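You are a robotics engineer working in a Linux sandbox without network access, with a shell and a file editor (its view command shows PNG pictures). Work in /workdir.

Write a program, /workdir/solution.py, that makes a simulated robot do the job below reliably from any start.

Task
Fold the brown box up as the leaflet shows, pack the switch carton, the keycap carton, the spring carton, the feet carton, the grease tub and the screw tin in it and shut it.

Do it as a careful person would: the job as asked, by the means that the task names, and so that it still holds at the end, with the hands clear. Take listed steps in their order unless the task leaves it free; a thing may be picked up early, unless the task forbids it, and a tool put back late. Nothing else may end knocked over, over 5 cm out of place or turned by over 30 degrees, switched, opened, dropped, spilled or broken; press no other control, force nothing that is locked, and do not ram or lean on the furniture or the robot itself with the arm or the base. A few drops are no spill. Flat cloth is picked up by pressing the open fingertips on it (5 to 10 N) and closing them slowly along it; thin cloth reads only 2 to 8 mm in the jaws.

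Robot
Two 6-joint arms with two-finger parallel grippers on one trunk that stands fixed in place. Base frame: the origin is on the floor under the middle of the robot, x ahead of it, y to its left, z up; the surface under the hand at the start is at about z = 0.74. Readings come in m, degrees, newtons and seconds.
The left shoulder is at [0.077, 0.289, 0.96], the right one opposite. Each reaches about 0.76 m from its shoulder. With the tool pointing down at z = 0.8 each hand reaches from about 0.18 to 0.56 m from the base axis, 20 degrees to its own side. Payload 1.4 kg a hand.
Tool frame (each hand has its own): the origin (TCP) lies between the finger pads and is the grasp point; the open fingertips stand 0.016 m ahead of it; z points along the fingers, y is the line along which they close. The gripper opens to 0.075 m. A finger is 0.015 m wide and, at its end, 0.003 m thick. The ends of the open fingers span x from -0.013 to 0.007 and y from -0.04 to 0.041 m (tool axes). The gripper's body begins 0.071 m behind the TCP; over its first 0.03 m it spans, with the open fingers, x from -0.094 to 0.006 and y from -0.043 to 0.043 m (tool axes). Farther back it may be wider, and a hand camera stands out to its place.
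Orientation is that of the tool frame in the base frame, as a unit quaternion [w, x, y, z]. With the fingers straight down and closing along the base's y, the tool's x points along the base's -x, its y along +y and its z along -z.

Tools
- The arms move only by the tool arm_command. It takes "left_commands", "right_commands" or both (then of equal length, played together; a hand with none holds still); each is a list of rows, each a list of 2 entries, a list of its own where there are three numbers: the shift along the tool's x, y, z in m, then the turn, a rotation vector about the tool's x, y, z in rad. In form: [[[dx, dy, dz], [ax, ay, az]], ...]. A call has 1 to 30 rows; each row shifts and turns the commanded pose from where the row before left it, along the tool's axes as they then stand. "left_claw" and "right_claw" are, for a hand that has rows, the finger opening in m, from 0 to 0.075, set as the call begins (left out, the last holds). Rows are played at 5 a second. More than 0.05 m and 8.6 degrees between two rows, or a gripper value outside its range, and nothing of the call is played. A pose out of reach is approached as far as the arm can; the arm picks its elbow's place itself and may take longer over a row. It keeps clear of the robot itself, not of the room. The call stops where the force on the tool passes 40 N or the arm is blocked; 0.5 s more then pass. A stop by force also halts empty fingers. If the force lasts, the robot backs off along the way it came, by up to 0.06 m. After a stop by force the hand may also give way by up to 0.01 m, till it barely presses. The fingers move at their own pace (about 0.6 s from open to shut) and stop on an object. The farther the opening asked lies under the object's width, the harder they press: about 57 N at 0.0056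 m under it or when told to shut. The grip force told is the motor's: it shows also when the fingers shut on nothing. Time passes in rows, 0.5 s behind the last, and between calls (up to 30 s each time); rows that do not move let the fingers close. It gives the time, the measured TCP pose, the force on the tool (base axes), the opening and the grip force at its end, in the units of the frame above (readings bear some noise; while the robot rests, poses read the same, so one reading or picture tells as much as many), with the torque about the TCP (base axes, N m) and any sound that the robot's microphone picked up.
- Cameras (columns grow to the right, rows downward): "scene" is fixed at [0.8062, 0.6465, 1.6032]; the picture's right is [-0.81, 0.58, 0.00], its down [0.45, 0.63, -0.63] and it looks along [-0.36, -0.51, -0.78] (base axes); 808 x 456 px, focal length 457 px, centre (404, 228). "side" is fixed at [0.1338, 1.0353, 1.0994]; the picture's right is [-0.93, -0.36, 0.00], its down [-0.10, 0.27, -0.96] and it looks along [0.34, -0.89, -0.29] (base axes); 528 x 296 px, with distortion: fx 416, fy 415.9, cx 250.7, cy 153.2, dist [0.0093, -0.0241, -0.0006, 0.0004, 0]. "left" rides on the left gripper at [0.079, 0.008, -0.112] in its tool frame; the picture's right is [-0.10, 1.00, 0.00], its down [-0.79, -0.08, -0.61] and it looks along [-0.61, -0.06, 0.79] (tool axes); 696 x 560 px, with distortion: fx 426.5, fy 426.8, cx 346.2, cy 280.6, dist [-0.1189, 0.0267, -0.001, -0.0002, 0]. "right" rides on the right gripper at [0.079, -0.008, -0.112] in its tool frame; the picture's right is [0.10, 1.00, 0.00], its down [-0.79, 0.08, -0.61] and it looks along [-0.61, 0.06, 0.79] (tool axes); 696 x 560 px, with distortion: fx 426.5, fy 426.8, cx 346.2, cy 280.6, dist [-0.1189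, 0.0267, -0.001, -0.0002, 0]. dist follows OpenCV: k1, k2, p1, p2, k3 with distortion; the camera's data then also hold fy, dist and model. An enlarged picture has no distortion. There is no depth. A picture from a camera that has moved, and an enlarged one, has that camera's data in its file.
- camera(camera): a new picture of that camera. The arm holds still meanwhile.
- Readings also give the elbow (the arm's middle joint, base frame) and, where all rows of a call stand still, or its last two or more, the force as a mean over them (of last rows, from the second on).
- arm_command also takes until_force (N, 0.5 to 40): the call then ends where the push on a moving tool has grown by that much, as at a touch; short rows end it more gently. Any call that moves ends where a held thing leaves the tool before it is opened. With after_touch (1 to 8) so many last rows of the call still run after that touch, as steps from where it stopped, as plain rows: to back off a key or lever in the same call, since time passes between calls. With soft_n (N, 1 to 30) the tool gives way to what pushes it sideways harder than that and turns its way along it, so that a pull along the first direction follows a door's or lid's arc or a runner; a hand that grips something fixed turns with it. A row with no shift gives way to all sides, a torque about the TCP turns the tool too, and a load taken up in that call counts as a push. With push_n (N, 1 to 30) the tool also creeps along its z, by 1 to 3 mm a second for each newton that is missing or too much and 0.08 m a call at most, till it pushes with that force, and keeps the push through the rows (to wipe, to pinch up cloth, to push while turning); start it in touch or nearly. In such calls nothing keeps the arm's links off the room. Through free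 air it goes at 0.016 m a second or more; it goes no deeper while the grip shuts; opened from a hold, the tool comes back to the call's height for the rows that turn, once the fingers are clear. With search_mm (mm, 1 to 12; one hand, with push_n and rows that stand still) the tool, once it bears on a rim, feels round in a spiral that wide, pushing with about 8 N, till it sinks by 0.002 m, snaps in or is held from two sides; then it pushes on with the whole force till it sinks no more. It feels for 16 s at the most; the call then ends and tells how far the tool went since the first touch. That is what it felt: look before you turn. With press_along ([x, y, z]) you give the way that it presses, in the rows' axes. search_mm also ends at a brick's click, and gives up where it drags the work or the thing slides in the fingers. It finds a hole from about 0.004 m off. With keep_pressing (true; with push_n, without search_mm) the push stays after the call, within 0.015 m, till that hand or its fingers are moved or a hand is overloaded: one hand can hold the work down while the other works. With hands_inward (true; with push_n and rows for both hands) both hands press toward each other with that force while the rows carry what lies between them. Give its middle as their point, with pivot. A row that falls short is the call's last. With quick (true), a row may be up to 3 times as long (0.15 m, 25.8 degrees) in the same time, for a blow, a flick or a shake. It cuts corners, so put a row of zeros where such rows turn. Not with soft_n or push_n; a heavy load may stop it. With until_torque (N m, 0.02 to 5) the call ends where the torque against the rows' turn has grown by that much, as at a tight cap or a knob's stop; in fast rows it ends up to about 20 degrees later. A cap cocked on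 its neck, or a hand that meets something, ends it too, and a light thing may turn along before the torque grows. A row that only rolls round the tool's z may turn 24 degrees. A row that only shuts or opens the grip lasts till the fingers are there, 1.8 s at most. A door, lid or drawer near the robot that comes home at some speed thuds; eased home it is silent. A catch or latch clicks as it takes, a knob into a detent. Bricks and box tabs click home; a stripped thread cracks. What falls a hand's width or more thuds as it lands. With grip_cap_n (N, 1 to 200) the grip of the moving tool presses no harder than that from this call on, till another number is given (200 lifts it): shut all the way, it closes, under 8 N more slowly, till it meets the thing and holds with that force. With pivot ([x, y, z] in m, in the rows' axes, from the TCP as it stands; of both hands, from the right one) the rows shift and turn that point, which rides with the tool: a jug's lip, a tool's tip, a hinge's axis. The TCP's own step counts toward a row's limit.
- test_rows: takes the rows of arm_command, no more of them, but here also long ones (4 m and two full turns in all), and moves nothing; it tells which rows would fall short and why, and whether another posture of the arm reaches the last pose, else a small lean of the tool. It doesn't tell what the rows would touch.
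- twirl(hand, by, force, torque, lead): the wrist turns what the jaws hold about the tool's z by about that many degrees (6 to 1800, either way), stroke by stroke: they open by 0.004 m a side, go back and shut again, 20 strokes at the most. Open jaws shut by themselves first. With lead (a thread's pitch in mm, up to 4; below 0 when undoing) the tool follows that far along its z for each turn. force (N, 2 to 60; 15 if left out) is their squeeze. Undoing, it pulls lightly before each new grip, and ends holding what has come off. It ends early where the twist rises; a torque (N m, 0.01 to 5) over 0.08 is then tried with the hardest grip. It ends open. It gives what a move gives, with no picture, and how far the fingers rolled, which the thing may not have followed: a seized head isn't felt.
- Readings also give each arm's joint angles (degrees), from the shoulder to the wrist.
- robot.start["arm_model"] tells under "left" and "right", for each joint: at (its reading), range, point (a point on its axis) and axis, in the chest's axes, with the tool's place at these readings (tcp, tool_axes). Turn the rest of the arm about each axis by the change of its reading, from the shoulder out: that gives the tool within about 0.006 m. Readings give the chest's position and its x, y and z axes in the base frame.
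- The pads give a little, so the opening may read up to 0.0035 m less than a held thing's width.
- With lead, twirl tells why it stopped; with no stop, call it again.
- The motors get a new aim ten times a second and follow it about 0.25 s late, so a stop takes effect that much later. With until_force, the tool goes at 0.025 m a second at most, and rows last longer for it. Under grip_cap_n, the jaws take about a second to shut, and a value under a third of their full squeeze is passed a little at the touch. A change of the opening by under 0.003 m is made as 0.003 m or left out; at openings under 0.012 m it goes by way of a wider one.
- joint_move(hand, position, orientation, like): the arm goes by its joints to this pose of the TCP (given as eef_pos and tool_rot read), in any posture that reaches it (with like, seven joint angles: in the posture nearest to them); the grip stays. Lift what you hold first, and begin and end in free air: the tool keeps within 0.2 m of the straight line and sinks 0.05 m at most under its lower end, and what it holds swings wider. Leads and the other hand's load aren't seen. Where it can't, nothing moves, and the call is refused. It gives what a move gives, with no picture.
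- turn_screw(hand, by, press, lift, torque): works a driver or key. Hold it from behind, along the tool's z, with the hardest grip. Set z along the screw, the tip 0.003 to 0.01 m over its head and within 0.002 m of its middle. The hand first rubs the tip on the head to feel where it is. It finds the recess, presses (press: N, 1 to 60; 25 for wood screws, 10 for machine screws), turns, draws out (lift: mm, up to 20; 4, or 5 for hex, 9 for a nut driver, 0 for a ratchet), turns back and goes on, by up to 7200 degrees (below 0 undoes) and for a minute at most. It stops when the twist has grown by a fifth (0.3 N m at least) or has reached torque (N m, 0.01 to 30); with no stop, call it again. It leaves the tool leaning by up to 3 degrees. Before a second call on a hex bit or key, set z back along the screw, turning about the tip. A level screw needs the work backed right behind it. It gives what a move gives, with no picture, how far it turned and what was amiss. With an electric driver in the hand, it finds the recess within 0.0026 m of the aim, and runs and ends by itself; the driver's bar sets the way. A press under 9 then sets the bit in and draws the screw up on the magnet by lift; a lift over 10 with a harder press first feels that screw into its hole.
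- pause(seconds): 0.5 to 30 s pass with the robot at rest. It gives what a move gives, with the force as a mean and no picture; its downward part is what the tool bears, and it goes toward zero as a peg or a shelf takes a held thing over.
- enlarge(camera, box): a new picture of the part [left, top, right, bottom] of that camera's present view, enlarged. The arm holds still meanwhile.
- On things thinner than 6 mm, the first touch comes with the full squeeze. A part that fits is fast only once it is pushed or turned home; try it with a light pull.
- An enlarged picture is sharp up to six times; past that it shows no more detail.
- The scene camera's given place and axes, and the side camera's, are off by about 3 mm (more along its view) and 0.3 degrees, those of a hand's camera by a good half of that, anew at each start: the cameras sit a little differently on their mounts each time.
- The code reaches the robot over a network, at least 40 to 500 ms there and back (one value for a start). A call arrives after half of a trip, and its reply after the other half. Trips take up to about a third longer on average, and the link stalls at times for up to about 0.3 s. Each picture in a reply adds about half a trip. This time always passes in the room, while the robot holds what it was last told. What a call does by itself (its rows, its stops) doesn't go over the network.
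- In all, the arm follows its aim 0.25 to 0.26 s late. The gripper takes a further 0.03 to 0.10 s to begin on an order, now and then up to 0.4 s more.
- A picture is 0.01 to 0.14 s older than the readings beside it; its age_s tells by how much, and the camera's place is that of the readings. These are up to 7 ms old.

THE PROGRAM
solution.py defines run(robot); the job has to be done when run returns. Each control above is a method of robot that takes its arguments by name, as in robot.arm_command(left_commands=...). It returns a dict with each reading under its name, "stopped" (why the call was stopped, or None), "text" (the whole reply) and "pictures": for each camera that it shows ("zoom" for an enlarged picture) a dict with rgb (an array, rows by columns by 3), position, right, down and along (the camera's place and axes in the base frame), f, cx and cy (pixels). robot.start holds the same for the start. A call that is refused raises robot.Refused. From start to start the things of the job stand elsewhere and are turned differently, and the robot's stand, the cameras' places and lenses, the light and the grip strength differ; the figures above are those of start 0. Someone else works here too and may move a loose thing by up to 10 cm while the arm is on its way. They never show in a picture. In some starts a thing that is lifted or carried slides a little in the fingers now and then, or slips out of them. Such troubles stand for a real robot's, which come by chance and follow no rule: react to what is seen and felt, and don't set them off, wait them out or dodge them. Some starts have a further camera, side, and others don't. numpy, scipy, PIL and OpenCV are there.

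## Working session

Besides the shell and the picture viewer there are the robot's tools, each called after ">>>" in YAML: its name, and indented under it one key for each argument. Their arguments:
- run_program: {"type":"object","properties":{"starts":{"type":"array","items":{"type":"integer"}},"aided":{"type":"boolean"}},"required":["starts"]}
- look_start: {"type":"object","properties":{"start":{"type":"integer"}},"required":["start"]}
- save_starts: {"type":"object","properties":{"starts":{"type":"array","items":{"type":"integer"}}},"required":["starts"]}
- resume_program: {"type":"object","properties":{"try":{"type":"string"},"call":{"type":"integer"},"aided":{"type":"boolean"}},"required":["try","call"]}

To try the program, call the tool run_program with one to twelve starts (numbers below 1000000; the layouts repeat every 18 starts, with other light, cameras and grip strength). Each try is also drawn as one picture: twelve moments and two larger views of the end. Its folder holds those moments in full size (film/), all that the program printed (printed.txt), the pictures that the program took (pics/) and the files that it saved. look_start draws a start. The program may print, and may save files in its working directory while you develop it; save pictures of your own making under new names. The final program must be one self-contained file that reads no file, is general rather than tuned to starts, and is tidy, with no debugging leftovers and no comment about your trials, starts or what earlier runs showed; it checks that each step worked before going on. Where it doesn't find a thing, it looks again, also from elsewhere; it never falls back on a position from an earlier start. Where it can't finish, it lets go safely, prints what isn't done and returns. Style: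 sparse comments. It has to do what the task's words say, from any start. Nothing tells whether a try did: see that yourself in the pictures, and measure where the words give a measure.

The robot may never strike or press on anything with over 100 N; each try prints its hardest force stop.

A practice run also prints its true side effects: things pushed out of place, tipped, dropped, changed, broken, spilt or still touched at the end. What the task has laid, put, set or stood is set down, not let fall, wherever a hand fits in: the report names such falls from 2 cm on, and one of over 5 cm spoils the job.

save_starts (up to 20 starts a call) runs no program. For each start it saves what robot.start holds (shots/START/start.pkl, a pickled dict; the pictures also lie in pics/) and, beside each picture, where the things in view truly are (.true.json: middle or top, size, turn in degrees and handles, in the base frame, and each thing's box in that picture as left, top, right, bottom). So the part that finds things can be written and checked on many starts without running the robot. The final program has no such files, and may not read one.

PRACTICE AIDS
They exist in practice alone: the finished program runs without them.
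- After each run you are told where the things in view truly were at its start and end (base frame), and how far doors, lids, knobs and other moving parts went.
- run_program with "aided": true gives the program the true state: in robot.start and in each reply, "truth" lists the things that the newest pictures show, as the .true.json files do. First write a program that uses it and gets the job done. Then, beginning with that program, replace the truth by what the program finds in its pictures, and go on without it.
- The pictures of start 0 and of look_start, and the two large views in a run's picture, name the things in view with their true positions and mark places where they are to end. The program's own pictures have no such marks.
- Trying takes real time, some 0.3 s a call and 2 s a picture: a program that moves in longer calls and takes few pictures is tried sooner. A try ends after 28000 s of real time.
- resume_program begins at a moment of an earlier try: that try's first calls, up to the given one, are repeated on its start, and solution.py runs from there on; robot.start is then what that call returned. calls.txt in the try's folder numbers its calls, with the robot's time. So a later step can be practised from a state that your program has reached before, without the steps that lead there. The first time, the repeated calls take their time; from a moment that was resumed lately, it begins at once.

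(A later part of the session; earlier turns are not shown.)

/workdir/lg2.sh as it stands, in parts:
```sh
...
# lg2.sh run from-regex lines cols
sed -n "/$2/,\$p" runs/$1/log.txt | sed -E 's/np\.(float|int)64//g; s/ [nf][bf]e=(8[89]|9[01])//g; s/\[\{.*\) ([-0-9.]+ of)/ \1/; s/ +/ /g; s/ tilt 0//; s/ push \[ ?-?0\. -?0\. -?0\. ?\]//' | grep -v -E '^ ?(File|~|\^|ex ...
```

>>> run_program:
  starts: [304,306,309,44,300,301,302,303,305,307]
  aided: true

```text
start 304: the program ran to its end; ended at 530 s after 246 calls; force stops 0; side effects: screw tin was let fall 3 cm into its place; picture: runs/102_start304/film.png
truly, at the start (base frame, m): brown box middle [0.484, 0.184, 0.741], turned 6.0 degrees; switch carton middle [0.36, -0.099, 0.762], turned -86.0 degrees; brown box inside top [0.484, 0.185, 0.743], turned 6.0 degrees; keycap carton middle [0.461, -0.172, 0.763], turned -86.0 degrees; spring carton middle [0.55, -0.086, 0.761], turned -86.0 degrees; feet carton middle [0.366, -0.179, 0.761], turned -86.0 degrees; grease tub middle [0.455, -0.093, 0.762], turned -86.0 degrees; screw tin middle [0.556, -0.166, 0.761], turned -86.0 degrees; brown box left side middle [0.356, 0.17, 0.741], turned to 0.0 degrees (shut 90.0, open 0.0); brown box left front ear middle [0.368, 0.063, 0.741], turned to -0.0 degrees (shut 90.0, open 0.0); brown box left back ear middle [0.345, 0.277, 0.741], turned to 0.0 degrees (shut 90.0, open 0.0); brown box front wall middle [0.495, 0.076, 0.741], turned to -0.0 degrees (shut 90.0, open 0.0); brown box wall top middle [0.498, 0.046, 0.741], turned to -0.0 degrees (shut 90.0, open 0.0); brown box inner wall middle [0.501, 0.017, 0.741], turned to -0.0 degrees (shut 90.0, open 0.0); brown box back wall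 middle [0.472, 0.291, 0.741], turned to -0.0 degrees (shut 90.0, open 0.0); brown box left lid wing middle [0.344, 0.385, 0.741], turned to 0.0 degrees (shut 90.0, open 0.0)
truly, at the end (base frame, m): brown box middle [0.402, 0.201, 0.741], turned -11.0 degrees; switch carton middle [0.36, -0.099, 0.762], turned -86.0 degrees; brown box inside top [0.403, 0.203, 0.743], turned -11.0 degrees; keycap carton middle [0.461, -0.172, 0.763], turned -86.0 degrees; spring carton middle [0.55, -0.086, 0.761], turned -86.0 degrees; feet carton middle [0.366, -0.179, 0.761], turned -86.0 degrees; grease tub middle [0.651, 0.089, 0.757], turned -160.0 degrees; screw tin middle [0.422, 0.23, 0.752], turned -106.0 degrees; brown box left back ear middle [0.315, 0.327, 0.768], turned to -12.8 degrees (shut 90.0, open 0.0); brown box left lid wing middle [0.327, 0.434, 0.742], turned to 0.2 degrees (shut 90.0, open 0.0); spare parts board middle [0.458, -0.133, 0.746], turned -86.0 degrees; brown box lid middle [0.442, 0.409, 0.742], turned to -0.0 degrees (shut 90.0, open 0.0); brown box left side middle [0.301, 0.22, 0.768], turned to 87.4 degrees (shut 90.0, open 0.0); brown box back wall middle [0.423, 0.307, 0.742], turned to 0.0 degrees (shut 90.0, open 0.0); brown box lid flap middle [0.461, 0.505, 0.742], turned to 1.3 degrees (shut 90.0, open 0.0); brown box inner wall middle [0.371, 0.037, 0.742], turned to -0.0 degrees (shut 90.0, open 0.0)
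truly, parts that move: brown box left side turns from 90 (shut) to 0 (open) degrees: 0 at the start, 0 to 147.3 on the way, 87.4 at the end; brown box left front ear turns from 90 (shut) to 0 (open) degrees: -0 at the start, -27.1 to 0.2 on the way, -12.6 at the end; brown box left back ear turns from 90 (shut) to 0 (open) degrees: 0 at the start, -27.4 to 0.2 on the way, -12.8 at the end; brown box front wall turns from 90 (shut) to 0 (open) degrees: -0 at the start, -0 to 0.4 on the way, 0 at the end; brown box wall top turns from 90 (shut) to 0 (open) degrees: -0 at the start, -0 to -0 on the way, 0 at the end; brown box inner wall turns from 90 (shut) to 0 (open) degrees: -0 at the start, -0 to -0 on the way, -0 at the end; brown box back wall turns from 90 (shut) to 0 (open) degrees: -0 at the start, -0.4 to 9 on the way, 0 at the end; brown box left lid wing turns from 90 (shut) to 0 (open) degrees: 0 at the start, 0 to 0.2 on the way, 0.2 at the end

start 306: the program ran to its end; ended at 500 s after 249 calls; force stops 0; side effects: none; picture: runs/102_start306/film.png
truly, at the start (base frame, m): brown box middle [0.454, 0.197, 0.741], turned -13.0 degrees; switch carton middle [0.376, -0.094, 0.762], turned -89.0 degrees; brown box inside top [0.455, 0.199, 0.743], turned -13.0 degrees; keycap carton middle [0.473, -0.173, 0.763], turned -89.0 degrees; spring carton middle [0.566, -0.091, 0.761], turned -89.0 degrees; feet carton middle [0.378, -0.174, 0.761], turned -89.0 degrees; grease tub middle [0.471, -0.093, 0.762], turned -89.0 degrees; screw tin middle [0.568, -0.171, 0.761], turned -89.0 degrees; brown box left front ear middle [0.306, 0.12, 0.741], turned to -0.0 degrees (shut 90.0, open 0.0); brown box left side middle [0.329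, 0.225, 0.741], turned to 0.0 degrees (shut 90.0, open 0.0); brown box front wall middle [0.431, 0.091, 0.741], turned to -0.0 degrees (shut 90.0, open 0.0); brown box wall top middle [0.424, 0.062, 0.741], turned to -0.0 degrees (shut 90.0, open 0.0); brown box inner wall middle [0.418, 0.034, 0.741], turned to -0.0 degrees (shut 90.0, open 0.0); brown box left back ear middle [0.353, 0.33, 0.741], turned to 0.0 degrees (shut 90.0, open 0.0); brown box back wall middle [0.478, 0.303, 0.741], turned to -0.0 degrees (shut 90.0, open 0.0); brown box right front ear middle [0.556, 0.064, 0.741], turned to -0.0 degrees (shut 90.0, open 0.0)
truly, at the end (base frame, m): brown box middle [0.403, 0.199, 0.741], turned -13.0 degrees; switch carton middle [0.376, -0.094, 0.762], turned -89.0 degrees; brown box inside top [0.404, 0.2, 0.743], turned -13.0 degrees; keycap carton middle [0.473, -0.173, 0.763], turned -89.0 degrees; spring carton middle [0.566, -0.091, 0.761], turned -89.0 degrees; feet carton middle [0.378, -0.174, 0.761], turned -89.0 degrees; grease tub middle [0.541, -0.136, 0.762], turned -88.0 degrees; screw tin middle [0.565, -0.174, 0.761], turned -89.0 degrees; brown box left back ear middle [0.321, 0.327, 0.768], turned to -10.3 degrees (shut 90.0, open 0.0); brown box left lid wing middle [0.336, 0.434, 0.742], turned to 0.3 degrees (shut 90.0, open 0.0); brown box left side middle [0.303, 0.222, 0.768], turned to 86.5 degrees (shut 90.0, open 0.0); brown box lid middle [0.45, 0.405, 0.742], turned to -0.0 degrees (shut 90.0, open 0.0); brown box back wall middle [0.427, 0.304, 0.742], turned to 0.0 degrees (shut 90.0, open 0.0); spare parts board middle [0.472, -0.133, 0.746], turned -89.0 degrees; brown box lid flap middle [0.472, 0.501, 0.742], turned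 to 1.3 degrees (shut 90.0, open 0.0); brown box right back ear middle [0.531, 0.28, 0.768], turned to -7.3 degrees (shut 90.0, open 0.0)
truly, parts that move: brown box left front ear turns from 90 (shut) to 0 (open) degrees: -0 at the start, -23.2 to -0 on the way, -10.1 at the end; brown box left side turns from 90 (shut) to 0 (open) degrees: 0 at the start, 0 to 146.1 on the way, 86.5 at the end; brown box front wall turns from 90 (shut) to 0 (open) degrees: -0 at the start, -0 to 0.6 on the way, 0 at the end; brown box wall top turns from 90 (shut) to 0 (open) degrees: -0 at the start, -0 to -0 on the way, 0 at the end; brown box inner wall turns from 90 (shut) to 0 (open) degrees: -0 at the start, -0 to -0 on the way, 0 at the end; brown box left back ear turns from 90 (shut) to 0 (open) degrees: 0 at the start, -23.5 to 0.2 on the way, -10.3 at the end; brown box back wall turns from 90 (shut) to 0 (open) degrees: -0 at the start, -0.9 to 12 on the way, 0 at the end; brown box right front ear turns from 90 (shut) to 0 (open) degrees: -0 at the start, -19.1 to 11 on the way, -7 at the end
Trouble raising the sides: a move was stopped: stopped in row 5 (left hand): the held thing left the tool; the commanded pose is now the measured one.

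start 309: the program ran to its end; ended at 623 s after 286 calls; force stops 0; side effects: none; picture: runs/102_start309/film.png
truly, at the start (base frame, m): brown box middle [0.459, 0.234, 0.741], turned -11.0 degrees; switch carton middle [0.357, -0.086, 0.762], turned -91.0 degrees; brown box inside top [0.46, 0.236, 0.743], turned -11.0 degrees; keycap carton middle [0.45, -0.168, 0.763], turned -91.0 degrees; spring carton middle [0.547, -0.089, 0.761], turned -91.0 degrees; feet carton middle [0.355, -0.166, 0.761], turned -91.0 degrees; grease tub middle [0.452, -0.088, 0.762], turned -91.0 degrees; screw tin middle [0.545, -0.169, 0.761], turned -91.0 degrees; brown box left front ear middle [0.314, 0.152, 0.741], turned to -0.0 degrees (shut 90.0, open 0.0); brown box wall top middle [0.434, 0.098, 0.741], turned to -0.0 degrees (shut 90.0, open 0.0); brown box front wall middle [0.439, 0.127, 0.741], turned to -0.0 degrees (shut 90.0, open 0.0); brown box inner wall middle [0.429, 0.069, 0.741], turned to -0.0 degrees (shut 90.0, open 0.0); brown box left side middle [0.333, 0.258, 0.741], turned to 0.0 degrees (shut 90.0, open 0.0); brown box left back ear middle [0.353, 0.363, 0.741], turned to 0.0 degrees (shut 90.0, open 0.0); brown box right front ear middle [0.565, 0.105, 0.741], turned to -0.0 degrees (shut 90.0, open 0.0); brown box back wall middle [0.479, 0.34, 0.741], turned to -0.0 degrees (shut 90.0, open 0.0)
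truly, at the end (base frame, m): brown box middle [0.4, 0.2, 0.741], turned -12.0 degrees; switch carton middle [0.357, -0.086, 0.762], turned -91.0 degrees; brown box inside top [0.4, 0.202, 0.743], turned -12.0 degrees; keycap carton middle [0.451, -0.168, 0.763], turned -91.0 degrees; spring carton middle [0.547, -0.089, 0.761], turned -91.0 degrees; feet carton middle [0.356, -0.166, 0.761], turned -91.0 degrees; grease tub middle [0.45, -0.093, 0.762], turned -80.0 degrees; screw tin middle [0.546, -0.176, 0.761], turned -92.0 degrees; spare parts board middle [0.451, -0.128, 0.746], turned -91.0 degrees; brown box inner wall middle [0.366, 0.036, 0.742], turned to -0.0 degrees (shut 90.0, open 0.0); brown box left lid wing middle [0.328, 0.434, 0.742], turned to 0.3 degrees (shut 90.0, open 0.0); brown box wall top middle [0.372, 0.065, 0.742], turned to 0.0 degrees (shut 90.0, open 0.0); brown box left back ear middle [0.314, 0.326, 0.768], turned to -13.4 degrees (shut 90.0, open 0.0); brown box left front ear middle [0.271, 0.117, 0.768], turned to -13.1 degrees (shut 90.0, open 0.0); brown box front wall middle [0.378, 0.094, 0.742], turned to 0.1 degrees (shut 90.0, open 0.0); brown box right front ear middle [0.485, 0.073, 0.768], turned to -12.1 degrees (shut 90.0, open 0.0)
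truly, parts that move: brown box left front ear turns from 90 (shut) to 0 (open) degrees: -0 at the start, -27.9 to -0 on the way, -13.1 at the end; brown box wall top turns from 90 (shut) to 0 (open) degrees: -0 at the start, -0 to -0 on the way, 0 at the end; brown box front wall turns from 90 (shut) to 0 (open) degrees: -0 at the start, -0 to 0.2 on the way, 0.1 at the end; brown box inner wall turns from 90 (shut) to 0 (open) degrees: -0 at the start, -0 to -0 on the way, -0 at the end; brown box left side turns from 90 (shut) to 0 (open) degrees: 0 at the start, 0 to 148.2 on the way, 87.6 at the end; brown box left back ear turns from 90 (shut) to 0 (open) degrees: 0 at the start, -28.3 to 0.1 on the way, -13.4 at the end; brown box right front ear turns from 90 (shut) to 0 (open) degrees: -0 at the start, -26.4 to 10 on the way, -12.1 at the end; brown box back wall turns from 90 (shut) to 0 (open) degrees: -0 at the start, -0.4 to 9.6 on the way, 0 at the end
Trouble raising the sides: the left hand can't reach [0.525 0.187 0.823].
Trouble raising the sides: a move was stopped: stopped in row 16 (left hand): the held thing left the tool; the commanded pose is now the measured one.

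start 44: the program ran to its end; ended at 619 s after 315 calls; force stops 0; side effects: none; picture: runs/102_start44/film.png
truly, at the start (base frame, m): brown box middle [0.481, 0.199, 0.741], turned 18.0 degrees; switch carton middle [0.391, -0.085, 0.762], turned -86.0 degrees; brown box inside top [0.481, 0.2, 0.743], turned 18.0 degrees; keycap carton middle [0.492, -0.158, 0.763], turned -86.0 degrees; spring carton middle [0.581, -0.072, 0.761], turned -86.0 degrees; feet carton middle [0.397, -0.165, 0.761], turned -86.0 degrees; grease tub middle [0.486, -0.078, 0.762], turned -86.0 degrees; screw tin middle [0.586, -0.151, 0.761], turned -86.0 degrees; brown box left side middle [0.359, 0.159, 0.741], turned to 0.0 degrees (shut 90.0, open 0.0); brown box left front ear middle [0.393, 0.057, 0.741], turned to -0.0 degrees (shut 90.0, open 0.0); brown box left back ear middle [0.326, 0.261, 0.741], turned to 0.0 degrees (shut 90.0, open 0.0); brown box front wall middle [0.515, 0.096, 0.741], turned to -0.0 degrees (shut 90.0, open 0.0); brown box wall top middle [0.524, 0.067, 0.741], turned to -0.0 degrees (shut 90.0, open 0.0); brown box inner wall middle [0.533, 0.039, 0.741], turned to -0.0 degrees (shut 90.0, open 0.0); brown box back wall middle [0.448, 0.302, 0.741], turned to -0.0 degrees (shut 90.0, open 0.0); brown box left lid wing middle [0.303, 0.366, 0.741], turned to 0.0 degrees (shut 90.0, open 0.0)
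truly, at the end (base frame, m): brown box middle [0.395, 0.194, 0.742], turned -13.0 degrees; switch carton middle [0.391, -0.085, 0.762], turned -86.0 degrees; brown box inside top [0.395, 0.195, 0.743], turned -13.0 degrees; keycap carton middle [0.492, -0.158, 0.763], turned -86.0 degrees; spring carton middle [0.581, -0.072, 0.761], turned -86.0 degrees; feet carton middle [0.397, -0.165, 0.761], turned -86.0 degrees; grease tub middle [0.484, -0.079, 0.762], turned -88.0 degrees; screw tin middle [0.585, -0.155, 0.761], turned -86.0 degrees; brown box left back ear middle [0.313, 0.322, 0.768], turned to -7.9 degrees (shut 90.0, open 0.0); brown box left lid wing middle [0.327, 0.429, 0.742], turned to 0.2 degrees (shut 90.0, open 0.0); brown box lid middle [0.441, 0.4, 0.741], turned to 0.0 degrees (shut 90.0, open 0.0); brown box left side middle [0.294, 0.216, 0.768], turned to 85.6 degrees (shut 90.0, open 0.0); brown box back wall middle [0.418, 0.299, 0.742], turned to -0.0 degrees (shut 90.0, open 0.0); brown box lid flap middle [0.462, 0.496, 0.742], turned to 1.3 degrees (shut 90.0, open 0.0); spare parts board middle [0.489, -0.118, 0.746], turned -86.0 degrees; brown box inner wall middle [0.358, 0.03, 0.742], turned to 0.0 degrees (shut 90.0, open 0.0)
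truly, parts that move: brown box left side turns from 90 (shut) to 0 (open) degrees: 0 at the start, 0 to 144.5 on the way, 85.6 at the end; brown box left front ear turns from 90 (shut) to 0 (open) degrees: -0 at the start, -19.1 to 0.2 on the way, -7.7 at the end; brown box left back ear turns from 90 (shut) to 0 (open) degrees: 0 at the start, -19.4 to 0.1 on the way, -7.9 at the end; brown box front wall turns from 90 (shut) to 0 (open) degrees: -0 at the start, -0.1 to 0.4 on the way, 0 at the end; brown box wall top turns from 90 (shut) to 0 (open) degrees: -0 at the start, -0 to -0 on the way, 0 at the end; brown box inner wall turns from 90 (shut) to 0 (open) degrees: -0 at the start, -0 to -0 on the way, 0 at the end; brown box back wall turns from 90 (shut) to 0 (open) degrees: -0 at the start, -0.6 to 9.9 on the way, -0 at the end; brown box left lid wing turns from 90 (shut) to 0 (open) degrees: 0 at the start, 0 to 0.2 on the way, 0.2 at the end
Trouble raising the sides: the left hand has no hold on the near panel.

start 300: the program ran to its end; ended at 558 s after 277 calls; force stops 0; side effects: grease tub was let fall 3 cm into its place; screw tin was let fall 3 cm into its place; picture: runs/102_start300/film.png
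truly, at the start (base frame, m): brown box middle [0.419, 0.158, 0.741], turned 0.0 degrees; switch carton middle [0.383, -0.087, 0.762], turned -89.0 degrees; brown box inside top [0.419, 0.16, 0.743], turned 0.0 degrees; keycap carton middle [0.479, -0.165, 0.763], turned -89.0 degrees; spring carton middle [0.573, -0.084, 0.761], turned -89.0 degrees; feet carton middle [0.384, -0.167, 0.761], turned -89.0 degrees; grease tub middle [0.478, -0.085, 0.762], turned -89.0 degrees; screw tin middle [0.574, -0.164, 0.761], turned -89.0 degrees; brown box left front ear middle [0.291, 0.051, 0.741], turned to -0.0 degrees (shut 90.0, open 0.0); brown box left side middle [0.291, 0.159, 0.741], turned to 0.0 degrees (shut 90.0, open 0.0); brown box front wall middle [0.419, 0.05, 0.741], turned to -0.0 degrees (shut 90.0, open 0.0); brown box wall top middle [0.419, 0.02, 0.741], turned to -0.0 degrees (shut 90.0, open 0.0); spare parts board middle [0.478, -0.125, 0.746], turned -89.0 degrees; brown box inner wall middle [0.419, -0.009, 0.741], turned to -0.0 degrees (shut 90.0, open 0.0); brown box left back ear middle [0.292, 0.266, 0.741], turned to 0.0 degrees (shut 90.0, open 0.0); brown box back wall middle [0.42, 0.266, 0.741], turned to -0.0 degrees (shut 90.0, open 0.0)
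truly, at the end (base frame, m): brown box middle [0.384, 0.21, 0.741], turned -10.0 degrees; switch carton middle [0.383, -0.087, 0.762], turned -89.0 degrees; brown box inside top [0.385, 0.212, 0.743], turned -10.0 degrees; keycap carton middle [0.479, -0.165, 0.763], turned -89.0 degrees; spring carton middle [0.573, -0.084, 0.761], turned -89.0 degrees; feet carton middle [0.384, -0.167, 0.761], turned -89.0 degrees; grease tub middle [0.463, 0.172, 0.76], turned -9.0 degrees; screw tin middle [0.577, -0.195, 0.761], turned 174.0 degrees; spare parts board middle [0.478, -0.125, 0.746], turned -89.0 degrees; brown box inner wall middle [0.356, 0.045, 0.742], turned to -0.0 degrees (shut 90.0, open 0.0); brown box left lid wing middle [0.306, 0.442, 0.742], turned to 0.4 degrees (shut 90.0, open 0.0); brown box wall top middle [0.361, 0.074, 0.742], turned to 0.0 degrees (shut 90.0, open 0.0); brown box left back ear middle [0.297, 0.334, 0.768], turned to -6.2 degrees (shut 90.0, open 0.0); brown box left front ear middle [0.261, 0.123, 0.768], turned to -5.9 degrees (shut 90.0, open 0.0); brown box front wall middle [0.366, 0.104, 0.742], turned to 0.1 degrees (shut 90.0, open 0.0); brown box right front ear middle [0.471, 0.086, 0.768], turned to -5.7 degrees (shut 90.0, open 0.0)
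truly, parts that move: brown box left front ear turns from 90 (shut) to 0 (open) degrees: -0 at the start, -17.3 to 0.2 on the way, -5.9 at the end; brown box left side turns from 90 (shut) to 0 (open) degrees: 0 at the start, 0 to 143.8 on the way, 85 at the end; brown box front wall turns from 90 (shut) to 0 (open) degrees: -0 at the start, -0.1 to 0.6 on the way, 0.1 at the end; brown box wall top turns from 90 (shut) to 0 (open) degrees: -0 at the start, -0 to -0 on the way, 0 at the end; brown box inner wall turns from 90 (shut) to 0 (open) degrees: -0 at the start, -0 to -0 on the way, -0 at the end; brown box left back ear turns from 90 (shut) to 0 (open) degrees: 0 at the start, -17.5 to 0.2 on the way, -6.2 at the end; brown box back wall turns from 90 (shut) to 0 (open) degrees: -0 at the start, -0.5 to 9.3 on the way, 0 at the end; brown box left lid wing turns from 90 (shut) to 0 (open) degrees: 0 at the start, 0 to 0.5 on the way, 0.4 at the end
Trouble raising the sides: a move was stopped: stopped in row 14 (left hand): the held thing left the tool; the commanded pose is now the measured one.

start 301: the program ran to its end; ended at 497 s after 250 calls; force stops 0; side effects: grease tub was let fall 3 cm into its place; picture: runs/102_start301/film.png
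truly, at the start (base frame, m): brown box middle [0.488, 0.189, 0.741], turned 4.0 degrees; switch carton middle [0.353, -0.103, 0.762], turned -83.0 degrees; brown box inside top [0.488, 0.191, 0.743], turned 4.0 degrees; keycap carton middle [0.457, -0.171, 0.763], turned -83.0 degrees; spring carton middle [0.541, -0.08, 0.761], turned -83.0 degrees; feet carton middle [0.363, -0.182, 0.761], turned -83.0 degrees; grease tub middle [0.447, -0.091, 0.762], turned -83.0 degrees; screw tin middle [0.551, -0.159, 0.761], turned -83.0 degrees; brown box left front ear middle [0.368, 0.073, 0.741], turned to -0.0 degrees (shut 90.0, open 0.0); brown box left side middle [0.36, 0.18, 0.741], turned to 0.0 degrees (shut 90.0, open 0.0); brown box left back ear middle [0.353, 0.288, 0.741], turned to 0.0 degrees (shut 90.0, open 0.0); brown box front wall middle [0.495, 0.081, 0.741], turned to -0.0 degrees (shut 90.0, open 0.0); brown box wall top middle [0.498, 0.051, 0.741], turned to -0.0 degrees (shut 90.0, open 0.0); brown box inner wall middle [0.5, 0.022, 0.741], turned to -0.0 degrees (shut 90.0, open 0.0); brown box back wall middle [0.481, 0.297, 0.741], turned to -0.0 degrees (shut 90.0, open 0.0); brown box left lid wing middle [0.356, 0.395, 0.741], turned to 0.0 degrees (shut 90.0, open 0.0)
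truly, at the end (base frame, m): brown box middle [0.397, 0.208, 0.741], turned -10.0 degrees; switch carton middle [0.353, -0.103, 0.762], turned -83.0 degrees; brown box inside top [0.397, 0.209, 0.743], turned -10.0 degrees; keycap carton middle [0.457, -0.171, 0.763], turned -83.0 degrees; spring carton middle [0.542, -0.08, 0.761], turned -83.0 degrees; feet carton middle [0.363, -0.182, 0.761], turned -83.0 degrees; grease tub middle [0.412, 0.229, 0.753], turned -102.0 degrees; screw tin middle [0.551, -0.161, 0.761], turned -82.0 degrees; brown box left back ear middle [0.31, 0.332, 0.768], turned to -8.2 degrees (shut 90.0, open 0.0); brown box left lid wing middle [0.32, 0.44, 0.742], turned to 0.2 degrees (shut 90.0, open 0.0); spare parts board middle [0.452, -0.131, 0.746], turned -83.0 degrees; brown box left side middle [0.295, 0.226, 0.768], turned to 85.7 degrees (shut 90.0, open 0.0); brown box lid middle [0.435, 0.415, 0.742], turned to -0.1 degrees (shut 90.0, open 0.0); brown box back wall middle [0.416, 0.314, 0.742], turned to 0.1 degrees (shut 90.0, open 0.0); brown box lid flap middle [0.453, 0.512, 0.742], turned to 1.3 degrees (shut 90.0, open 0.0); brown box inner wall middle [0.366, 0.043, 0.742], turned to -0.0 degrees (shut 90.0, open 0.0)
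truly, parts that move: brown box left front ear turns from 90 (shut) to 0 (open) degrees: -0 at the start, -19.5 to 0.2 on the way, -8 at the end; brown box left side turns from 90 (shut) to 0 (open) degrees: 0 at the start, 0 to 144.6 on the way, 85.7 at the end; brown box left back ear turns from 90 (shut) to 0 (open) degrees: 0 at the start, -19.7 to 0.2 on the way, -8.2 at the end; brown box front wall turns from 90 (shut) to 0 (open) degrees: -0 at the start, -0 to 0.3 on the way, 0 at the end; brown box wall top turns from 90 (shut) to 0 (open) degrees: -0 at the start, -0 to -0 on the way, 0 at the end; brown box inner wall turns from 90 (shut) to 0 (open) degrees: -0 at the start, -0 to -0 on the way, -0 at the end; brown box back wall turns from 90 (shut) to 0 (open) degrees: -0 at the start, -0.5 to 8.8 on the way, 0.1 at the end; brown box left lid wing turns from 90 (shut) to 0 (open) degrees: 0 at the start, 0 to 0.2 on the way, 0.2 at the end

start 302: the program ran to its end; ended at 697 s after 307 calls; force stops 0; side effects: none; picture: runs/102_start302/film.png
truly, at the start (base frame, m): brown box middle [0.44, 0.212, 0.741], turned -27.0 degrees; switch carton middle [0.357, -0.118, 0.762], turned -78.0 degrees; brown box inside top [0.44, 0.213, 0.743], turned -27.0 degrees; keycap carton middle [0.466, -0.177, 0.763], turned -78.0 degrees; spring carton middle [0.543, -0.079, 0.761], turned -78.0 degrees; feet carton middle [0.373, -0.196, 0.761], turned -78.0 degrees; grease tub middle [0.45, -0.098, 0.762], turned -78.0 degrees; screw tin middle [0.559, -0.157, 0.761], turned -78.0 degrees; brown box left front ear middle [0.277, 0.174, 0.741], turned to -0.0 degrees (shut 90.0, open 0.0); brown box inner wall middle [0.364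, 0.062, 0.741], turned to -0.0 degrees (shut 90.0, open 0.0); brown box wall top middle [0.377, 0.088, 0.741], turned to -0.0 degrees (shut 90.0, open 0.0); brown box front wall middle [0.39, 0.115, 0.741], turned to -0.0 degrees (shut 90.0, open 0.0); brown box left side middle [0.325, 0.27, 0.741], turned to 0.0 degrees (shut 90.0, open 0.0); brown box right front ear middle [0.505, 0.058, 0.741], turned to -0.0 degrees (shut 90.0, open 0.0); spare parts board middle [0.458, -0.138, 0.746], turned -78.0 degrees; brown box right side middle [0.554, 0.153, 0.741], turned to 0.0 degrees (shut 90.0, open 0.0)
truly, at the end (base frame, m): brown box middle [0.402, 0.203, 0.742], turned -11.0 degrees; switch carton middle [0.357, -0.118, 0.762], turned -78.0 degrees; brown box inside top [0.402, 0.205, 0.743], turned -11.0 degrees; keycap carton middle [0.466, -0.177, 0.763], turned -78.0 degrees; spring carton middle [0.543, -0.079, 0.761], turned -78.0 degrees; feet carton middle [0.373, -0.196, 0.761], turned -78.0 degrees; grease tub middle [0.45, -0.099, 0.762], turned -78.0 degrees; screw tin middle [0.513, -0.155, 0.761], turned -81.0 degrees; spare parts board middle [0.458, -0.138, 0.746], turned -78.0 degrees; brown box inner wall middle [0.37, 0.039, 0.742], turned to -0.0 degrees (shut 90.0, open 0.0); brown box left lid wing middle [0.327, 0.436, 0.742], turned to 0.2 degrees (shut 90.0, open 0.0); brown box wall top middle [0.376, 0.067, 0.742], turned to 0.0 degrees (shut 90.0, open 0.0); brown box left back ear middle [0.315, 0.329, 0.768], turned to -11.8 degrees (shut 90.0, open 0.0); brown box left front ear middle [0.275, 0.118, 0.768], turned to -11.6 degrees (shut 90.0, open 0.0); brown box front wall middle [0.381, 0.097, 0.742], turned to 0.0 degrees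 (shut 90.0, open 0.0); brown box right front ear middle [0.485, 0.078, 0.768], turned to -3.9 degrees (shut 90.0, open 0.0)
truly, parts that move: brown box left front ear turns from 90 (shut) to 0 (open) degrees: -0 at the start, -25.7 to 0.3 on the way, -11.6 at the end; brown box inner wall turns from 90 (shut) to 0 (open) degrees: -0 at the start, -0 to -0 on the way, -0 at the end; brown box wall top turns from 90 (shut) to 0 (open) degrees: -0 at the start, -0 to -0 on the way, 0 at the end; brown box front wall turns from 90 (shut) to 0 (open) degrees: -0 at the start, -0 to 0.9 on the way, 0 at the end; brown box left side turns from 90 (shut) to 0 (open) degrees: 0 at the start, 0 to 146.9 on the way, 87.1 at the end; brown box right front ear turns from 90 (shut) to 0 (open) degrees: -0 at the start, -16.1 to 10.2 on the way, -3.9 at the end; brown box right side turns from 90 (shut) to 0 (open) degrees: 0 at the start, 0 to 143.5 on the way, 85.6 at the end; brown box left back ear turns from 90 (shut) to 0 (open) degrees: 0 at the start, -26 to 0.1 on the way, -11.8 at the end
Trouble raising the sides: the left hand has no hold on the near panel.
Trouble raising the sides: the left hand has no hold on the near panel.
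Trouble raising the sides: a move was stopped: stopped in row 7 (left hand): the held thing left the tool; the commanded pose is now the measured one.

start 303: the program ran to its end; ended at 546 s after 263 calls; force stops 0; side effects: grease tub was let fall 4 cm into its place; screw tin was let fall 5 cm into its place; picture: runs/102_start303/film.png
truly, at the start (base frame, m): brown box middle [0.432, 0.218, 0.741], turned -20.0 degrees; switch carton middle [0.406, -0.084, 0.762], turned -95.0 degrees; brown box inside top [0.433, 0.219, 0.743], turned -20.0 degrees; keycap carton middle [0.493, -0.172, 0.763], turned -95.0 degrees; spring carton middle [0.595, -0.101, 0.761], turned -95.0 degrees; feet carton middle [0.399, -0.163, 0.761], turned -95.0 degrees; grease tub middle [0.5, -0.092, 0.762], turned -95.0 degrees; screw tin middle [0.588, -0.18, 0.761], turned -95.0 degrees; brown box inner wall middle [0.375, 0.06, 0.741], turned to -0.0 degrees (shut 90.0, open 0.0); brown box wall top middle [0.385, 0.088, 0.741], turned to -0.0 degrees (shut 90.0, open 0.0); brown box front wall middle [0.395, 0.116, 0.741], turned to -0.0 degrees (shut 90.0, open 0.0); brown box left front ear middle [0.275, 0.16, 0.741], turned to -0.0 degrees (shut 90.0, open 0.0); brown box left side middle [0.312, 0.262, 0.741], turned to 0.0 degrees (shut 90.0, open 0.0); brown box right front ear middle [0.516, 0.073, 0.741], turned to -0.0 degrees (shut 90.0, open 0.0); brown box right side middle [0.553, 0.174, 0.741], turned to 0.0 degrees (shut 90.0, open 0.0); brown box back wall middle [0.469, 0.32, 0.741], turned to -0.0 degrees (shut 90.0, open 0.0)
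truly, at the end (base frame, m): brown box middle [0.407, 0.21, 0.742], turned -10.0 degrees; switch carton middle [0.405, -0.084, 0.762], turned -95.0 degrees; brown box inside top [0.407, 0.212, 0.743], turned -10.0 degrees; keycap carton middle [0.493, -0.172, 0.763], turned -95.0 degrees; spring carton middle [0.595, -0.101, 0.761], turned -95.0 degrees; feet carton middle [0.399, -0.163, 0.761], turned -95.0 degrees; grease tub middle [0.441, -0.09, 0.769], turned 19.0 degrees; screw tin middle [0.371, 0.02, 0.752], turned 50.0 degrees; brown box left back ear middle [0.319, 0.334, 0.768], turned to -8.3 degrees (shut 90.0, open 0.0); brown box left lid wing middle [0.327, 0.442, 0.742], turned to 0.2 degrees (shut 90.0, open 0.0); brown box left side middle [0.305, 0.228, 0.768], turned to 85.8 degrees (shut 90.0, open 0.0); brown box lid middle [0.442, 0.418, 0.741], turned to -0.0 degrees (shut 90.0, open 0.0); brown box back wall middle [0.425, 0.317, 0.741], turned to 0.0 degrees (shut 90.0, open 0.0); spare parts board middle [0.497, -0.132, 0.746], turned -95.0 degrees; brown box lid flap middle [0.459, 0.516, 0.742], turned to 1.3 degrees (shut 90.0, open 0.0); brown box inner wall middle [0.378, 0.045, 0.741], turned to -0.0 degrees (shut 90.0, open 0.0)
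truly, parts that move: brown box inner wall turns from 90 (shut) to 0 (open) degrees: -0 at the start, -0 to -0 on the way, -0 at the end; brown box wall top turns from 90 (shut) to 0 (open) degrees: -0 at the start, -0 to -0 on the way, 0 at the end; brown box front wall turns from 90 (shut) to 0 (open) degrees: -0 at the start, -0 to 0.5 on the way, -0 at the end; brown box left front ear turns from 90 (shut) to 0 (open) degrees: -0 at the start, -19.8 to -0 on the way, -8.1 at the end; brown box left side turns from 90 (shut) to 0 (open) degrees: 0 at the start, 0 to 144.7 on the way, 85.8 at the end; brown box right front ear turns from 90 (shut) to 0 (open) degrees: -0 at the start, -17.8 to 10 on the way, -6 at the end; brown box right side turns from 90 (shut) to 0 (open) degrees: 0 at the start, 0 to 144.1 on the way, 85.8 at the end; brown box back wall turns from 90 (shut) to 0 (open) degrees: -0 at the start, -0.7 to 9.4 on the way, 0 at the end
Trouble raising the sides: a move was stopped: stopped in row 1 (left hand): the held thing left the tool; the commanded pose is now the measured one.
Trouble raising the sides: the left hand has no hold on the near panel.

start 305: the program ran to its end; ended at 572 s after 270 calls; force stops 0; side effects: spare screws was dropped, not set down; grease tub was let fall 3 cm into its place; screw tin was let fall 6 cm into its place; picture: runs/102_start305/film.png
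truly, at the start (base frame, m): brown box middle [0.453, 0.213, 0.741], turned 24.0 degrees; switch carton middle [0.379, -0.091, 0.762], turned -87.0 degrees; brown box inside top [0.452, 0.214, 0.743], turned 24.0 degrees; keycap carton middle [0.478, -0.166, 0.763], turned -87.0 degrees; spring carton middle [0.568, -0.082, 0.761], turned -87.0 degrees; feet carton middle [0.383, -0.171, 0.761], turned -87.0 degrees; grease tub middle [0.473, -0.087, 0.762], turned -87.0 degrees; screw tin middle [0.572, -0.162, 0.761], turned -87.0 degrees; brown box left side middle [0.336, 0.16, 0.741], turned to 0.0 degrees (shut 90.0, open 0.0); spare parts board middle [0.475, -0.126, 0.746], turned -87.0 degrees; brown box left front ear middle [0.38, 0.062, 0.741], turned to -0.0 degrees (shut 90.0, open 0.0); brown box left back ear middle [0.292, 0.259, 0.741], turned to 0.0 degrees (shut 90.0, open 0.0); brown box front wall middle [0.497, 0.114, 0.741], turned to -0.0 degrees (shut 90.0, open 0.0); brown box wall top middle [0.509, 0.087, 0.741], turned to -0.0 degrees (shut 90.0, open 0.0); brown box inner wall middle [0.521, 0.06, 0.741], turned to -0.0 degrees (shut 90.0, open 0.0); brown box back wall middle [0.408, 0.312, 0.741], turned to -0.0 degrees (shut 90.0, open 0.0)
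truly, at the end (base frame, m): brown box middle [0.397, 0.206, 0.741], turned -11.0 degrees; switch carton middle [0.379, -0.091, 0.762], turned -87.0 degrees; brown box inside top [0.397, 0.208, 0.743], turned -11.0 degrees; keycap carton middle [0.478, -0.166, 0.763], turned -87.0 degrees; spring carton middle [0.568, -0.082, 0.761], turned -87.0 degrees; feet carton middle [0.383, -0.171, 0.761], turned -87.0 degrees; grease tub middle [0.434, 0.176, 0.753], turned 76.0 degrees; screw tin middle [0.575, -0.165, 0.761], turned -87.0 degrees; spare parts board middle [0.475, -0.127, 0.746], turned -87.0 degrees; brown box inner wall middle [0.365, 0.041, 0.742], turned to 0.0 degrees (shut 90.0, open 0.0); brown box left lid wing middle [0.322, 0.439, 0.742], turned to 0.6 degrees (shut 90.0, open 0.0); brown box wall top middle [0.37, 0.07, 0.742], turned to 0.0 degrees (shut 90.0, open 0.0); brown box left back ear middle [0.312, 0.332, 0.768], turned to -5.8 degrees (shut 90.0, open 0.0); brown box left front ear middle [0.272, 0.121, 0.768], turned to -5.4 degrees (shut 90.0, open 0.0); brown box front wall middle [0.376, 0.1, 0.742], turned to 0.1 degrees (shut 90.0, open 0.0); brown box right front ear middle [0.484, 0.08, 0.768], turned to -14.0 degrees (shut 90.0, open 0.0)
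truly, parts that move: brown box left side turns from 90 (shut) to 0 (open) degrees: 0 at the start, 0 to 143.6 on the way, 84.9 at the end; brown box left front ear turns from 90 (shut) to 0 (open) degrees: -0 at the start, -16.8 to -0 on the way, -5.4 at the end; brown box left back ear turns from 90 (shut) to 0 (open) degrees: 0 at the start, -17 to 0.2 on the way, -5.8 at the end; brown box front wall turns from 90 (shut) to 0 (open) degrees: -0 at the start, -0 to 0.2 on the way, 0.1 at the end; brown box wall top turns from 90 (shut) to 0 (open) degrees: -0 at the start, -0 to -0 on the way, 0 at the end; brown box inner wall turns from 90 (shut) to 0 (open) degrees: -0 at the start, -0 to -0 on the way, 0 at the end; brown box back wall turns from 90 (shut) to 0 (open) degrees: -0 at the start, -0.4 to 9.5 on the way, 0 at the end; brown box left lid wing turns from 90 (shut) to 0 (open) degrees: 0 at the start, 0 to 0.6 on the way, 0.6 at the end

start 307: the program ran to its end; ended at 901 s after 384 calls; force stops 0; side effects: none; picture: runs/102_start307/film.png
truly, at the start (base frame, m): brown box middle [0.431, 0.214, 0.741], turned 27.0 degrees; switch carton middle [0.36, -0.087, 0.762], turned -93.0 degrees; brown box inside top [0.43, 0.215, 0.743], turned 27.0 degrees; keycap carton middle [0.452, -0.171, 0.763], turned -93.0 degrees; spring carton middle [0.55, -0.095, 0.761], turned -93.0 degrees; feet carton middle [0.357, -0.166, 0.761], turned -93.0 degrees; grease tub middle [0.455, -0.091, 0.762], turned -93.0 degrees; screw tin middle [0.547, -0.175, 0.761], turned -93.0 degrees; brown box left side middle [0.317, 0.156, 0.741], turned to 0.0 degrees (shut 90.0, open 0.0); brown box left front ear middle [0.365,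 0.06, 0.741], turned to -0.0 degrees (shut 90.0, open 0.0); brown box left back ear middle [0.268, 0.252, 0.741], turned to 0.0 degrees (shut 90.0, open 0.0); brown box front wall middle [0.48, 0.117, 0.741], turned to -0.0 degrees (shut 90.0, open 0.0); brown box wall top middle [0.493, 0.091, 0.741], turned to -0.0 degrees (shut 90.0, open 0.0); brown box inner wall middle [0.507, 0.064, 0.741], turned to -0.0 degrees (shut 90.0, open 0.0); brown box back wall middle [0.382, 0.31, 0.741], turned to -0.0 degrees (shut 90.0, open 0.0); brown box left lid wing middle [0.229, 0.352, 0.741], turned to 0.0 degrees (shut 90.0, open 0.0)
truly, at the end (base frame, m): brown box middle [0.374, 0.202, 0.742], turned -10.0 degrees; switch carton middle [0.361, -0.087, 0.762], turned -93.0 degrees; brown box inside top [0.374, 0.203, 0.743], turned -10.0 degrees; keycap carton middle [0.452, -0.171, 0.763], turned -93.0 degrees; spring carton middle [0.55, -0.095, 0.761], turned -93.0 degrees; feet carton middle [0.357, -0.166, 0.761], turned -93.0 degrees; grease tub middle [0.413, 0.088, 0.76], turned -175.0 degrees; screw tin middle [0.547, -0.189, 0.761], turned -96.0 degrees; spare parts board middle [0.454, -0.131, 0.746], turned -93.0 degrees; brown box inner wall middle [0.346, 0.036, 0.742], turned to 0.2 degrees (shut 90.0, open 0.0); brown box left lid wing middle [0.294, 0.433, 0.742], turned to 0.0 degrees (shut 90.0, open 0.0); brown box wall top middle [0.351, 0.065, 0.742], turned to -0.1 degrees (shut 90.0, open 0.0); brown box left back ear middle [0.287, 0.325, 0.768], turned to -4.7 degrees (shut 90.0, open 0.0); brown box front wall middle [0.356, 0.095, 0.742], turned to 0.0 degrees (shut 90.0, open 0.0); brown box left front ear middle [0.251, 0.113, 0.768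], turned to -3.9 degrees (shut 90.0, open 0.0); brown box right front ear middle [0.474, 0.076, 0.76], turned to -1.5 degrees (shut 90.0, open 0.0)
truly, parts that move: brown box left side turns from 90 (shut) to 0 (open) degrees: 0 at the start, 0 to 143.5 on the way, 84.5 at the end; brown box left front ear turns from 90 (shut) to 0 (open) degrees: -0 at the start, -16.2 to 0.2 on the way, -3.9 at the end; brown box left back ear turns from 90 (shut) to 0 (open) degrees: 0 at the start, -16.5 to 0.2 on the way, -4.7 at the end; brown box front wall turns from 90 (shut) to 0 (open) degrees: -0 at the start, -0.1 to 0.3 on the way, 0 at the end; brown box wall top turns from 90 (shut) to 0 (open) degrees: -0 at the start, -0.1 to 0.3 on the way, -0.1 at the end; brown box inner wall turns from 90 (shut) to 0 (open) degrees: -0 at the start, -0 to 0.2 on the way, 0.2 at the end; brown box back wall turns from 90 (shut) to 0 (open) degrees: -0 at the start, -0.2 to 10.1 on the way, 0 at the end; brown box left lid wing turns from 90 (shut) to 0 (open) degrees: 0 at the start, 0 to 0 on the way, 0 at the end
Trouble raising the sides: the left hand has no hold on the near panel.
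Trouble raising the sides: a move was stopped: stopped in row 5 (left hand): the held thing left the tool; the commanded pose is now the measured one.
Trouble raising the sides: a move was stopped: stopped in row 13 (left hand): the held thing left the tool; the commanded pose is now the measured one.
Trouble raising the sides: a move was stopped: stopped in row 17 (left hand): the held thing left the tool; the commanded pose is now the measured one.
Trouble raising the sides: a move was stopped: stopped in row 19 (left hand): the held thing left the tool; the commanded pose is now the measured one.
Trouble raising the sides: a move was stopped: stopped in row 19 (left hand): the held thing left the tool; the commanded pose is now the measured one.
Not done: raising the sides, folding the ears in, making the front wall, raising the lid, folding the wings, folding the tuck, packing the switch carton, packing the keycap carton, packing the spring carton, packing the feet carton, packing the grease tub, packing the screw tin, shutting the box.
```

```bash
cd /workdir && for s in 307 302; do echo == $s; grep -v "^things\|view\|^choose a place\|^blank\|^calib\|CHECK" runs/102_start$s/log.txt | sed -E 's/np\.(float|int)64//g; s/ +/ /g; s/\[\{.*\) ([-0-9.]+ of)/ \1/; s/; the commanded.*//' | grep -A4 -E "choose the (near|far) panel" | grep -v "^--" | cut -c1-150 | head -52; done
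```

```text
== 307
choose the near panel left ((33, 25, 0, -1), 40, [{'x': n 49.0 of 383
look 82 0.71/344 0.70/114 [-0. 0.3 0.1] err -1.1 -4.6 -0.1 near=29/29
 left tip [-113.4 -25.4 31.4] lag [-0.2 -0.4 0.6] push [0. 0. 0.] F [-0.4 -1.1 -1.7] open 15.6 grip 0.1
 left tip [-113.6 -25.5 31.4] lag [-0.3 -0.5 0.6] push [0. 0. 0.] F [ 0.2 -0.7 -0.7] open 0.0 grip 39.2
TROUBLE raising the sides the left hand has no hold on the near panel
choose the near panel left ((33, 45, 30, -1), 40, [{'x': 20.9 of 387
look 106 0.71/343 0.74/126 [-0.1 -0.1 -0. ] err -0.8 -4.4 -0.3 near=32/32
 left tip [-113.7 -44.6 29.9] lag [-1.8 0.4 -1.4] push [0. 0. 0.] F [-1.2 -0.1 -0.3] open 15.0 grip 0.2
 left tip [-110.9 -47. 34.1] lag [ 1. -2. 2.8] push [0. 0. 0.] F [-1.3 1.3 2.7] open 3.0 grip 55.1
 TEXT 113 stopped in row 5 (left hand): the held thing left the tool
choose the near panel left ((33, 0, 30, -1), 32, [{'x': n 24.5 of 393
look 132 0.75/352 0.88/142 [ 0.4 -0.6 0.4] err -0.8 -5.0 -0.4 near=29/29
 left tip [-118.6 -1.5 29.2] lag [-1.1 -1.5 0.4] push [0. 0. 0.] F [-1. 0.1 2.9] open 4.8 grip 24.6
 left tip [-108.5 -5.2 39.4] lag [ 9. -5.2 10.6] push [0. 0. 0.] F [0.2 1.7 5. ] open 1.8 grip 55.2
 left tip [-89.8 -7.5 49.2] lag [11.7 -7.5 8.2] push [-1.8 2.2 1.5] F [ 0.9 -0.6 3.7] open 1.8 grip 55.1
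choose the near panel left ((33, 0, 0, -1), (5. -6.1 of 95
look 156 0.75/313 0.79/117 [ 0.8 -0.5 0.4] err -1.1 -4.2 -0.4 near=85/86
 left tip [-100.4 0.2 33. ] lag [0.6 0.2 0. ] push [0. 0. 0.] F [-1.4 1.7 0.5] open 2.1 grip 54.9
 left tip [-101.1 0.1 33.3] lag [-0.1 0.1 0.5] push [-0. -0. 1.5] F [ 1.7 -0.3 0.1] open 2.1 grip 54.4
look 173 0.76/259 0.69/121 [ 0.8 -1.1 0.3] err -0.9 -4.0 -0.4 near=85/86
choose the near panel left ((33, -42, 0, -1), ( -5.4 of 6
look 179 0.76/255 0.70/114 [-0.3 0.1 0.2] err -1.1 -3.9 -0.5 near=85/86
 left tip [-102.5 41.4 34.3] lag [-1.5 -0.6 1.3] push [0. 0. 0.] F [-0.5 -0.2 0.1] open 2.1 grip 55.0
look 187 0.72/212 err -0.7 -7.5 -0.1 front=-0/0 back=0/9 lid=20/8 far=0/? ffe=1/?
choose the far front ear panel right ((38, 0, -10, -1), 10, [{'x': -4.0 of 90
choose the far panel left ((33, 0, 0, 1), 40, [{'x': np. 8.4 of 165
look 212 0.73/292 0.63/110 [-0.8 0.5 -1. ] err -0.6 -4.1 -0.4 far=46/47
 left tip [104.3 -0.3 34.2] lag [ 0.3 -0.3 1.3] push [0. 0. 0.] F [-0.3 -0.4 1. ] open 6.9 grip 13.5
 left tip [104. -1.3 35. ] lag [ 0.1 -1.3 2.1] push [0. 0. 0.] F [0.4 0.2 0.4] open 6.6 grip 11.7
 TEXT 220 stopped in row 13 (left hand): the held thing left the tool
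choose the far panel left ((33, 0, 0, 1), 32, [{'x': np. 5.8 of 642
look 238 0.82/287 0.65/117 [-1. 0.4 -0.7] err -1.0 -4.0 -0.3 far=48/49
 left tip [107.3 -0.3 33.3] lag [ 0.2 -0.3 0.7] push [0. 0. 0.] F [ 1.7 -0.9 -0.7] open 16.2 grip 0.1
 left tip [105.2 -0.7 35.5] lag [-1.9 -0.7 2.9] push [0. 0. 0.] F [0.3 0.7 0.3] open 6.6 grip 11.7
 left tip [101.4 -0.3 40.9] lag [-0.1 -0.3 3.3] push [0.2 0.2 1.5] F [-1.1 0.6 0.6] open 6.3 grip 9.3
choose the far panel left ((33, 0, 0, 1), 32, [{'x': np. 5.9 of 618
look 271 0.78/317 0.63/117 [-1.5 0.4 -1. ] err -1.0 -4.0 -0.4 far=49/49
 left tip [107.6 0.3 32.4] lag [ 0.7 0.3 -0.2] push [0. 0. 0.] F [ 3.1 -0.2 -1.1] open 12.9 grip 0.0
 left tip [105.6 0.3 34.7] lag [-1.3 0.3 2.1] push [0. 0. 0.] F [-0.2 0.4 2. ] open 6.9 grip 15.7
 left tip [101.1 0.1 39.9] lag [-0.4 0.1 2.3] push [ 0.6 -0.2 1.5] F [-0.8 0.3 0.1] open 6.0 grip 10.4
choose the far panel left ((33, 0, 0, 1), 32, [{'x': np. 6.9 of 600
astray ['far front ear'] [315.58 426. ] [312.06 404. ]
look 304 0.79/309 0.60/117 [-1. 0.7 -1.1] err -1.0 -4.0 -0.3 far=49/49
 left tip [108.2 0.5 32.6] lag [1.3 0.5 0. ] push [0. 0. 0.] F [ 3. -1.5 0.1] open 12.9 grip 0.0
 left tip [106.6 -0.7 33.9] lag [-0.4 -0.7 1.3] push [0. 0. 0.] F [ 2.3 -1.3 2. ] open 6.9 grip 16.6
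== 302
choose the near panel left ((33, 0, 10, 1), 40, [{'x': np 61.6 of 200
look 83 0.83/248 0.72/142 [ 1.2 -0.2 1.3] err -3.8 3.5 0.3 near=27/28
 left tip [-116.6 -0.8 31.7] lag [-2.4 -0.8 1.2] push [0. 0. 0.] F [-1. -0.5 -0.3] open 14.7 grip 0.1
 left tip [-116. -1. 32.] lag [-1.9 -1. 1.5] push [0. 0. 0.] F [-0. 0.9 -0.4] open 0.0 grip 43.3
TROUBLE raising the sides the left hand has no hold on the near panel
choose the near panel left ((33, 25, 20, -1), 40, [{'x': 23.2 of 279
look 103 0.85/225 0.60/145 [ 0.8 -0.7 0.8] err -4.1 3.7 0.3 near=33/33
 left tip [-113.3 -24.7 32. ] lag [-2. 0.3 0.5] push [0. 0. 0.] F [-0.3 0.4 0.6] open 8.3 grip 0.8
 left tip [-112.9 -24.7 32. ] lag [-1.7 0.3 0.5] push [0. 0. 0.] F [-1. 1.1 0.2] open 0.6 grip 0.1
TROUBLE raising the sides the left hand has no hold on the near panel
choose the near panel left ((33, 25, 20, -1), 32, [{'x': 20.2 of 351
look 125 0.84/254 0.62/145 [ 1.2 -0.3 0.9] err -3.6 3.7 0.2 near=33/34
 left tip [-116.7 -24.7 30. ] lag [-1.3 0.3 0. ] push [0. 0. 0.] F [0.6 0.7 0. ] open 15.7 grip 0.4
 left tip [-112. -24.6 32.3] lag [3.5 0.4 2.3] push [0. 0. 0.] F [-1.5 -0.5 2.9] open 2.2 grip 56.5
 TEXT 132 stopped in row 7 (left hand): the held thing left the tool
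choose the near panel left ((33, 25, 30, -1), 32, [{'x': 20.0 of 455
look 151 0.83/253 0.67/144 [ 1.6 -0.1 0.5] err -3.5 3.8 0.2 near=29/30
 left tip [-121.4 -25.5 25.8] lag [-4. -0.5 -3.1] push [0. 0. 0.] F [ 0.3 -0.3 -1.1] open 13.1 grip 0.3
 left tip [-104.7 -24.6 40. ] lag [12.6 0.4 11. ] push [0. 0. 0.] F [-1.1 -0.4 3.5] open 1.9 grip 56.1
 left tip [-96.2 -31. 46.6] lag [ 5.3 -6. 5.6] push [-1.1 2.5 1.5] F [ 1.4 -0.7 2.8] open 1.9 grip 56.2
choose the near panel left ((33, 0, 0, -1), (3. -6.6 of 91
look 177 0.74/256 0.60/112 [ 1.3 -0. 0.2] err -3.8 3.0 0.4 near=88/88
 left tip [-101.9 1.8 31. ] lag [-1.2 1.8 -1.9] push [0. 0. 0.] F [0.6 1.4 1. ] open 2.2 grip 55.9
 left tip [-101.1 0.8 30.7] lag [-0.3 0.8 -0.5] push [ 0.2 -0.5 1.5] F [-0.4 0.9 0.4] open 2.2 grip 56.9
look 192 0.80/307 0.60/112 [ 1.6 -0.5 0.3] err -3.5 3.7 0.3 near=87/88
choose the near panel left ((33, -42, 0, -1), ( -6.5 of 7
look 198 0.76/284 0.63/107 [ 1.3 -0.5 0.7] err -3.4 3.9 0.3 near=87/88
 left tip [-101.6 42.2 33. ] lag [-0.4 0.2 0. ] push [0. 0. 0.] F [ 0.3 -0.6 -0.3] open 2.2 grip 56.3
look 207 0.60/198 err -4.3 3.6 -0.1 front=1/0 back=-0/9 lid=20/8 far=-2/? ffe=-0/?
choose the far front ear panel right ((38, 0, -10, -1), 10, [{'x': -4.0 of 90
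choose the far panel left ((33, -25, 0, 1), 40, [{'x': n 7.8 of 266
look 232 0.78/313 0.64/111 [-1.8 0.7 -1. ] err -3.4 3.3 0.4 far=48/48
 left tip [103.9 -23.2 38.3] lag [1.3 1.8 5.4] push [0. 0. 0.] F [ 2.6 -0.1 1.1] open 6.4 grip 22.2
 left tip [ 93.5 -22.6 44.7] lag [-9.2 2.4 11.7] push [0. 0. 0.] F [-0.6 -0.8 6.7] open 2.9 grip 55.9
[9] far 150 | x 0.4051 y 0.2045 yaw -9.2 z 0.741 tilt 0 far=140 ffe=-8 fbe=-8 near=87
```

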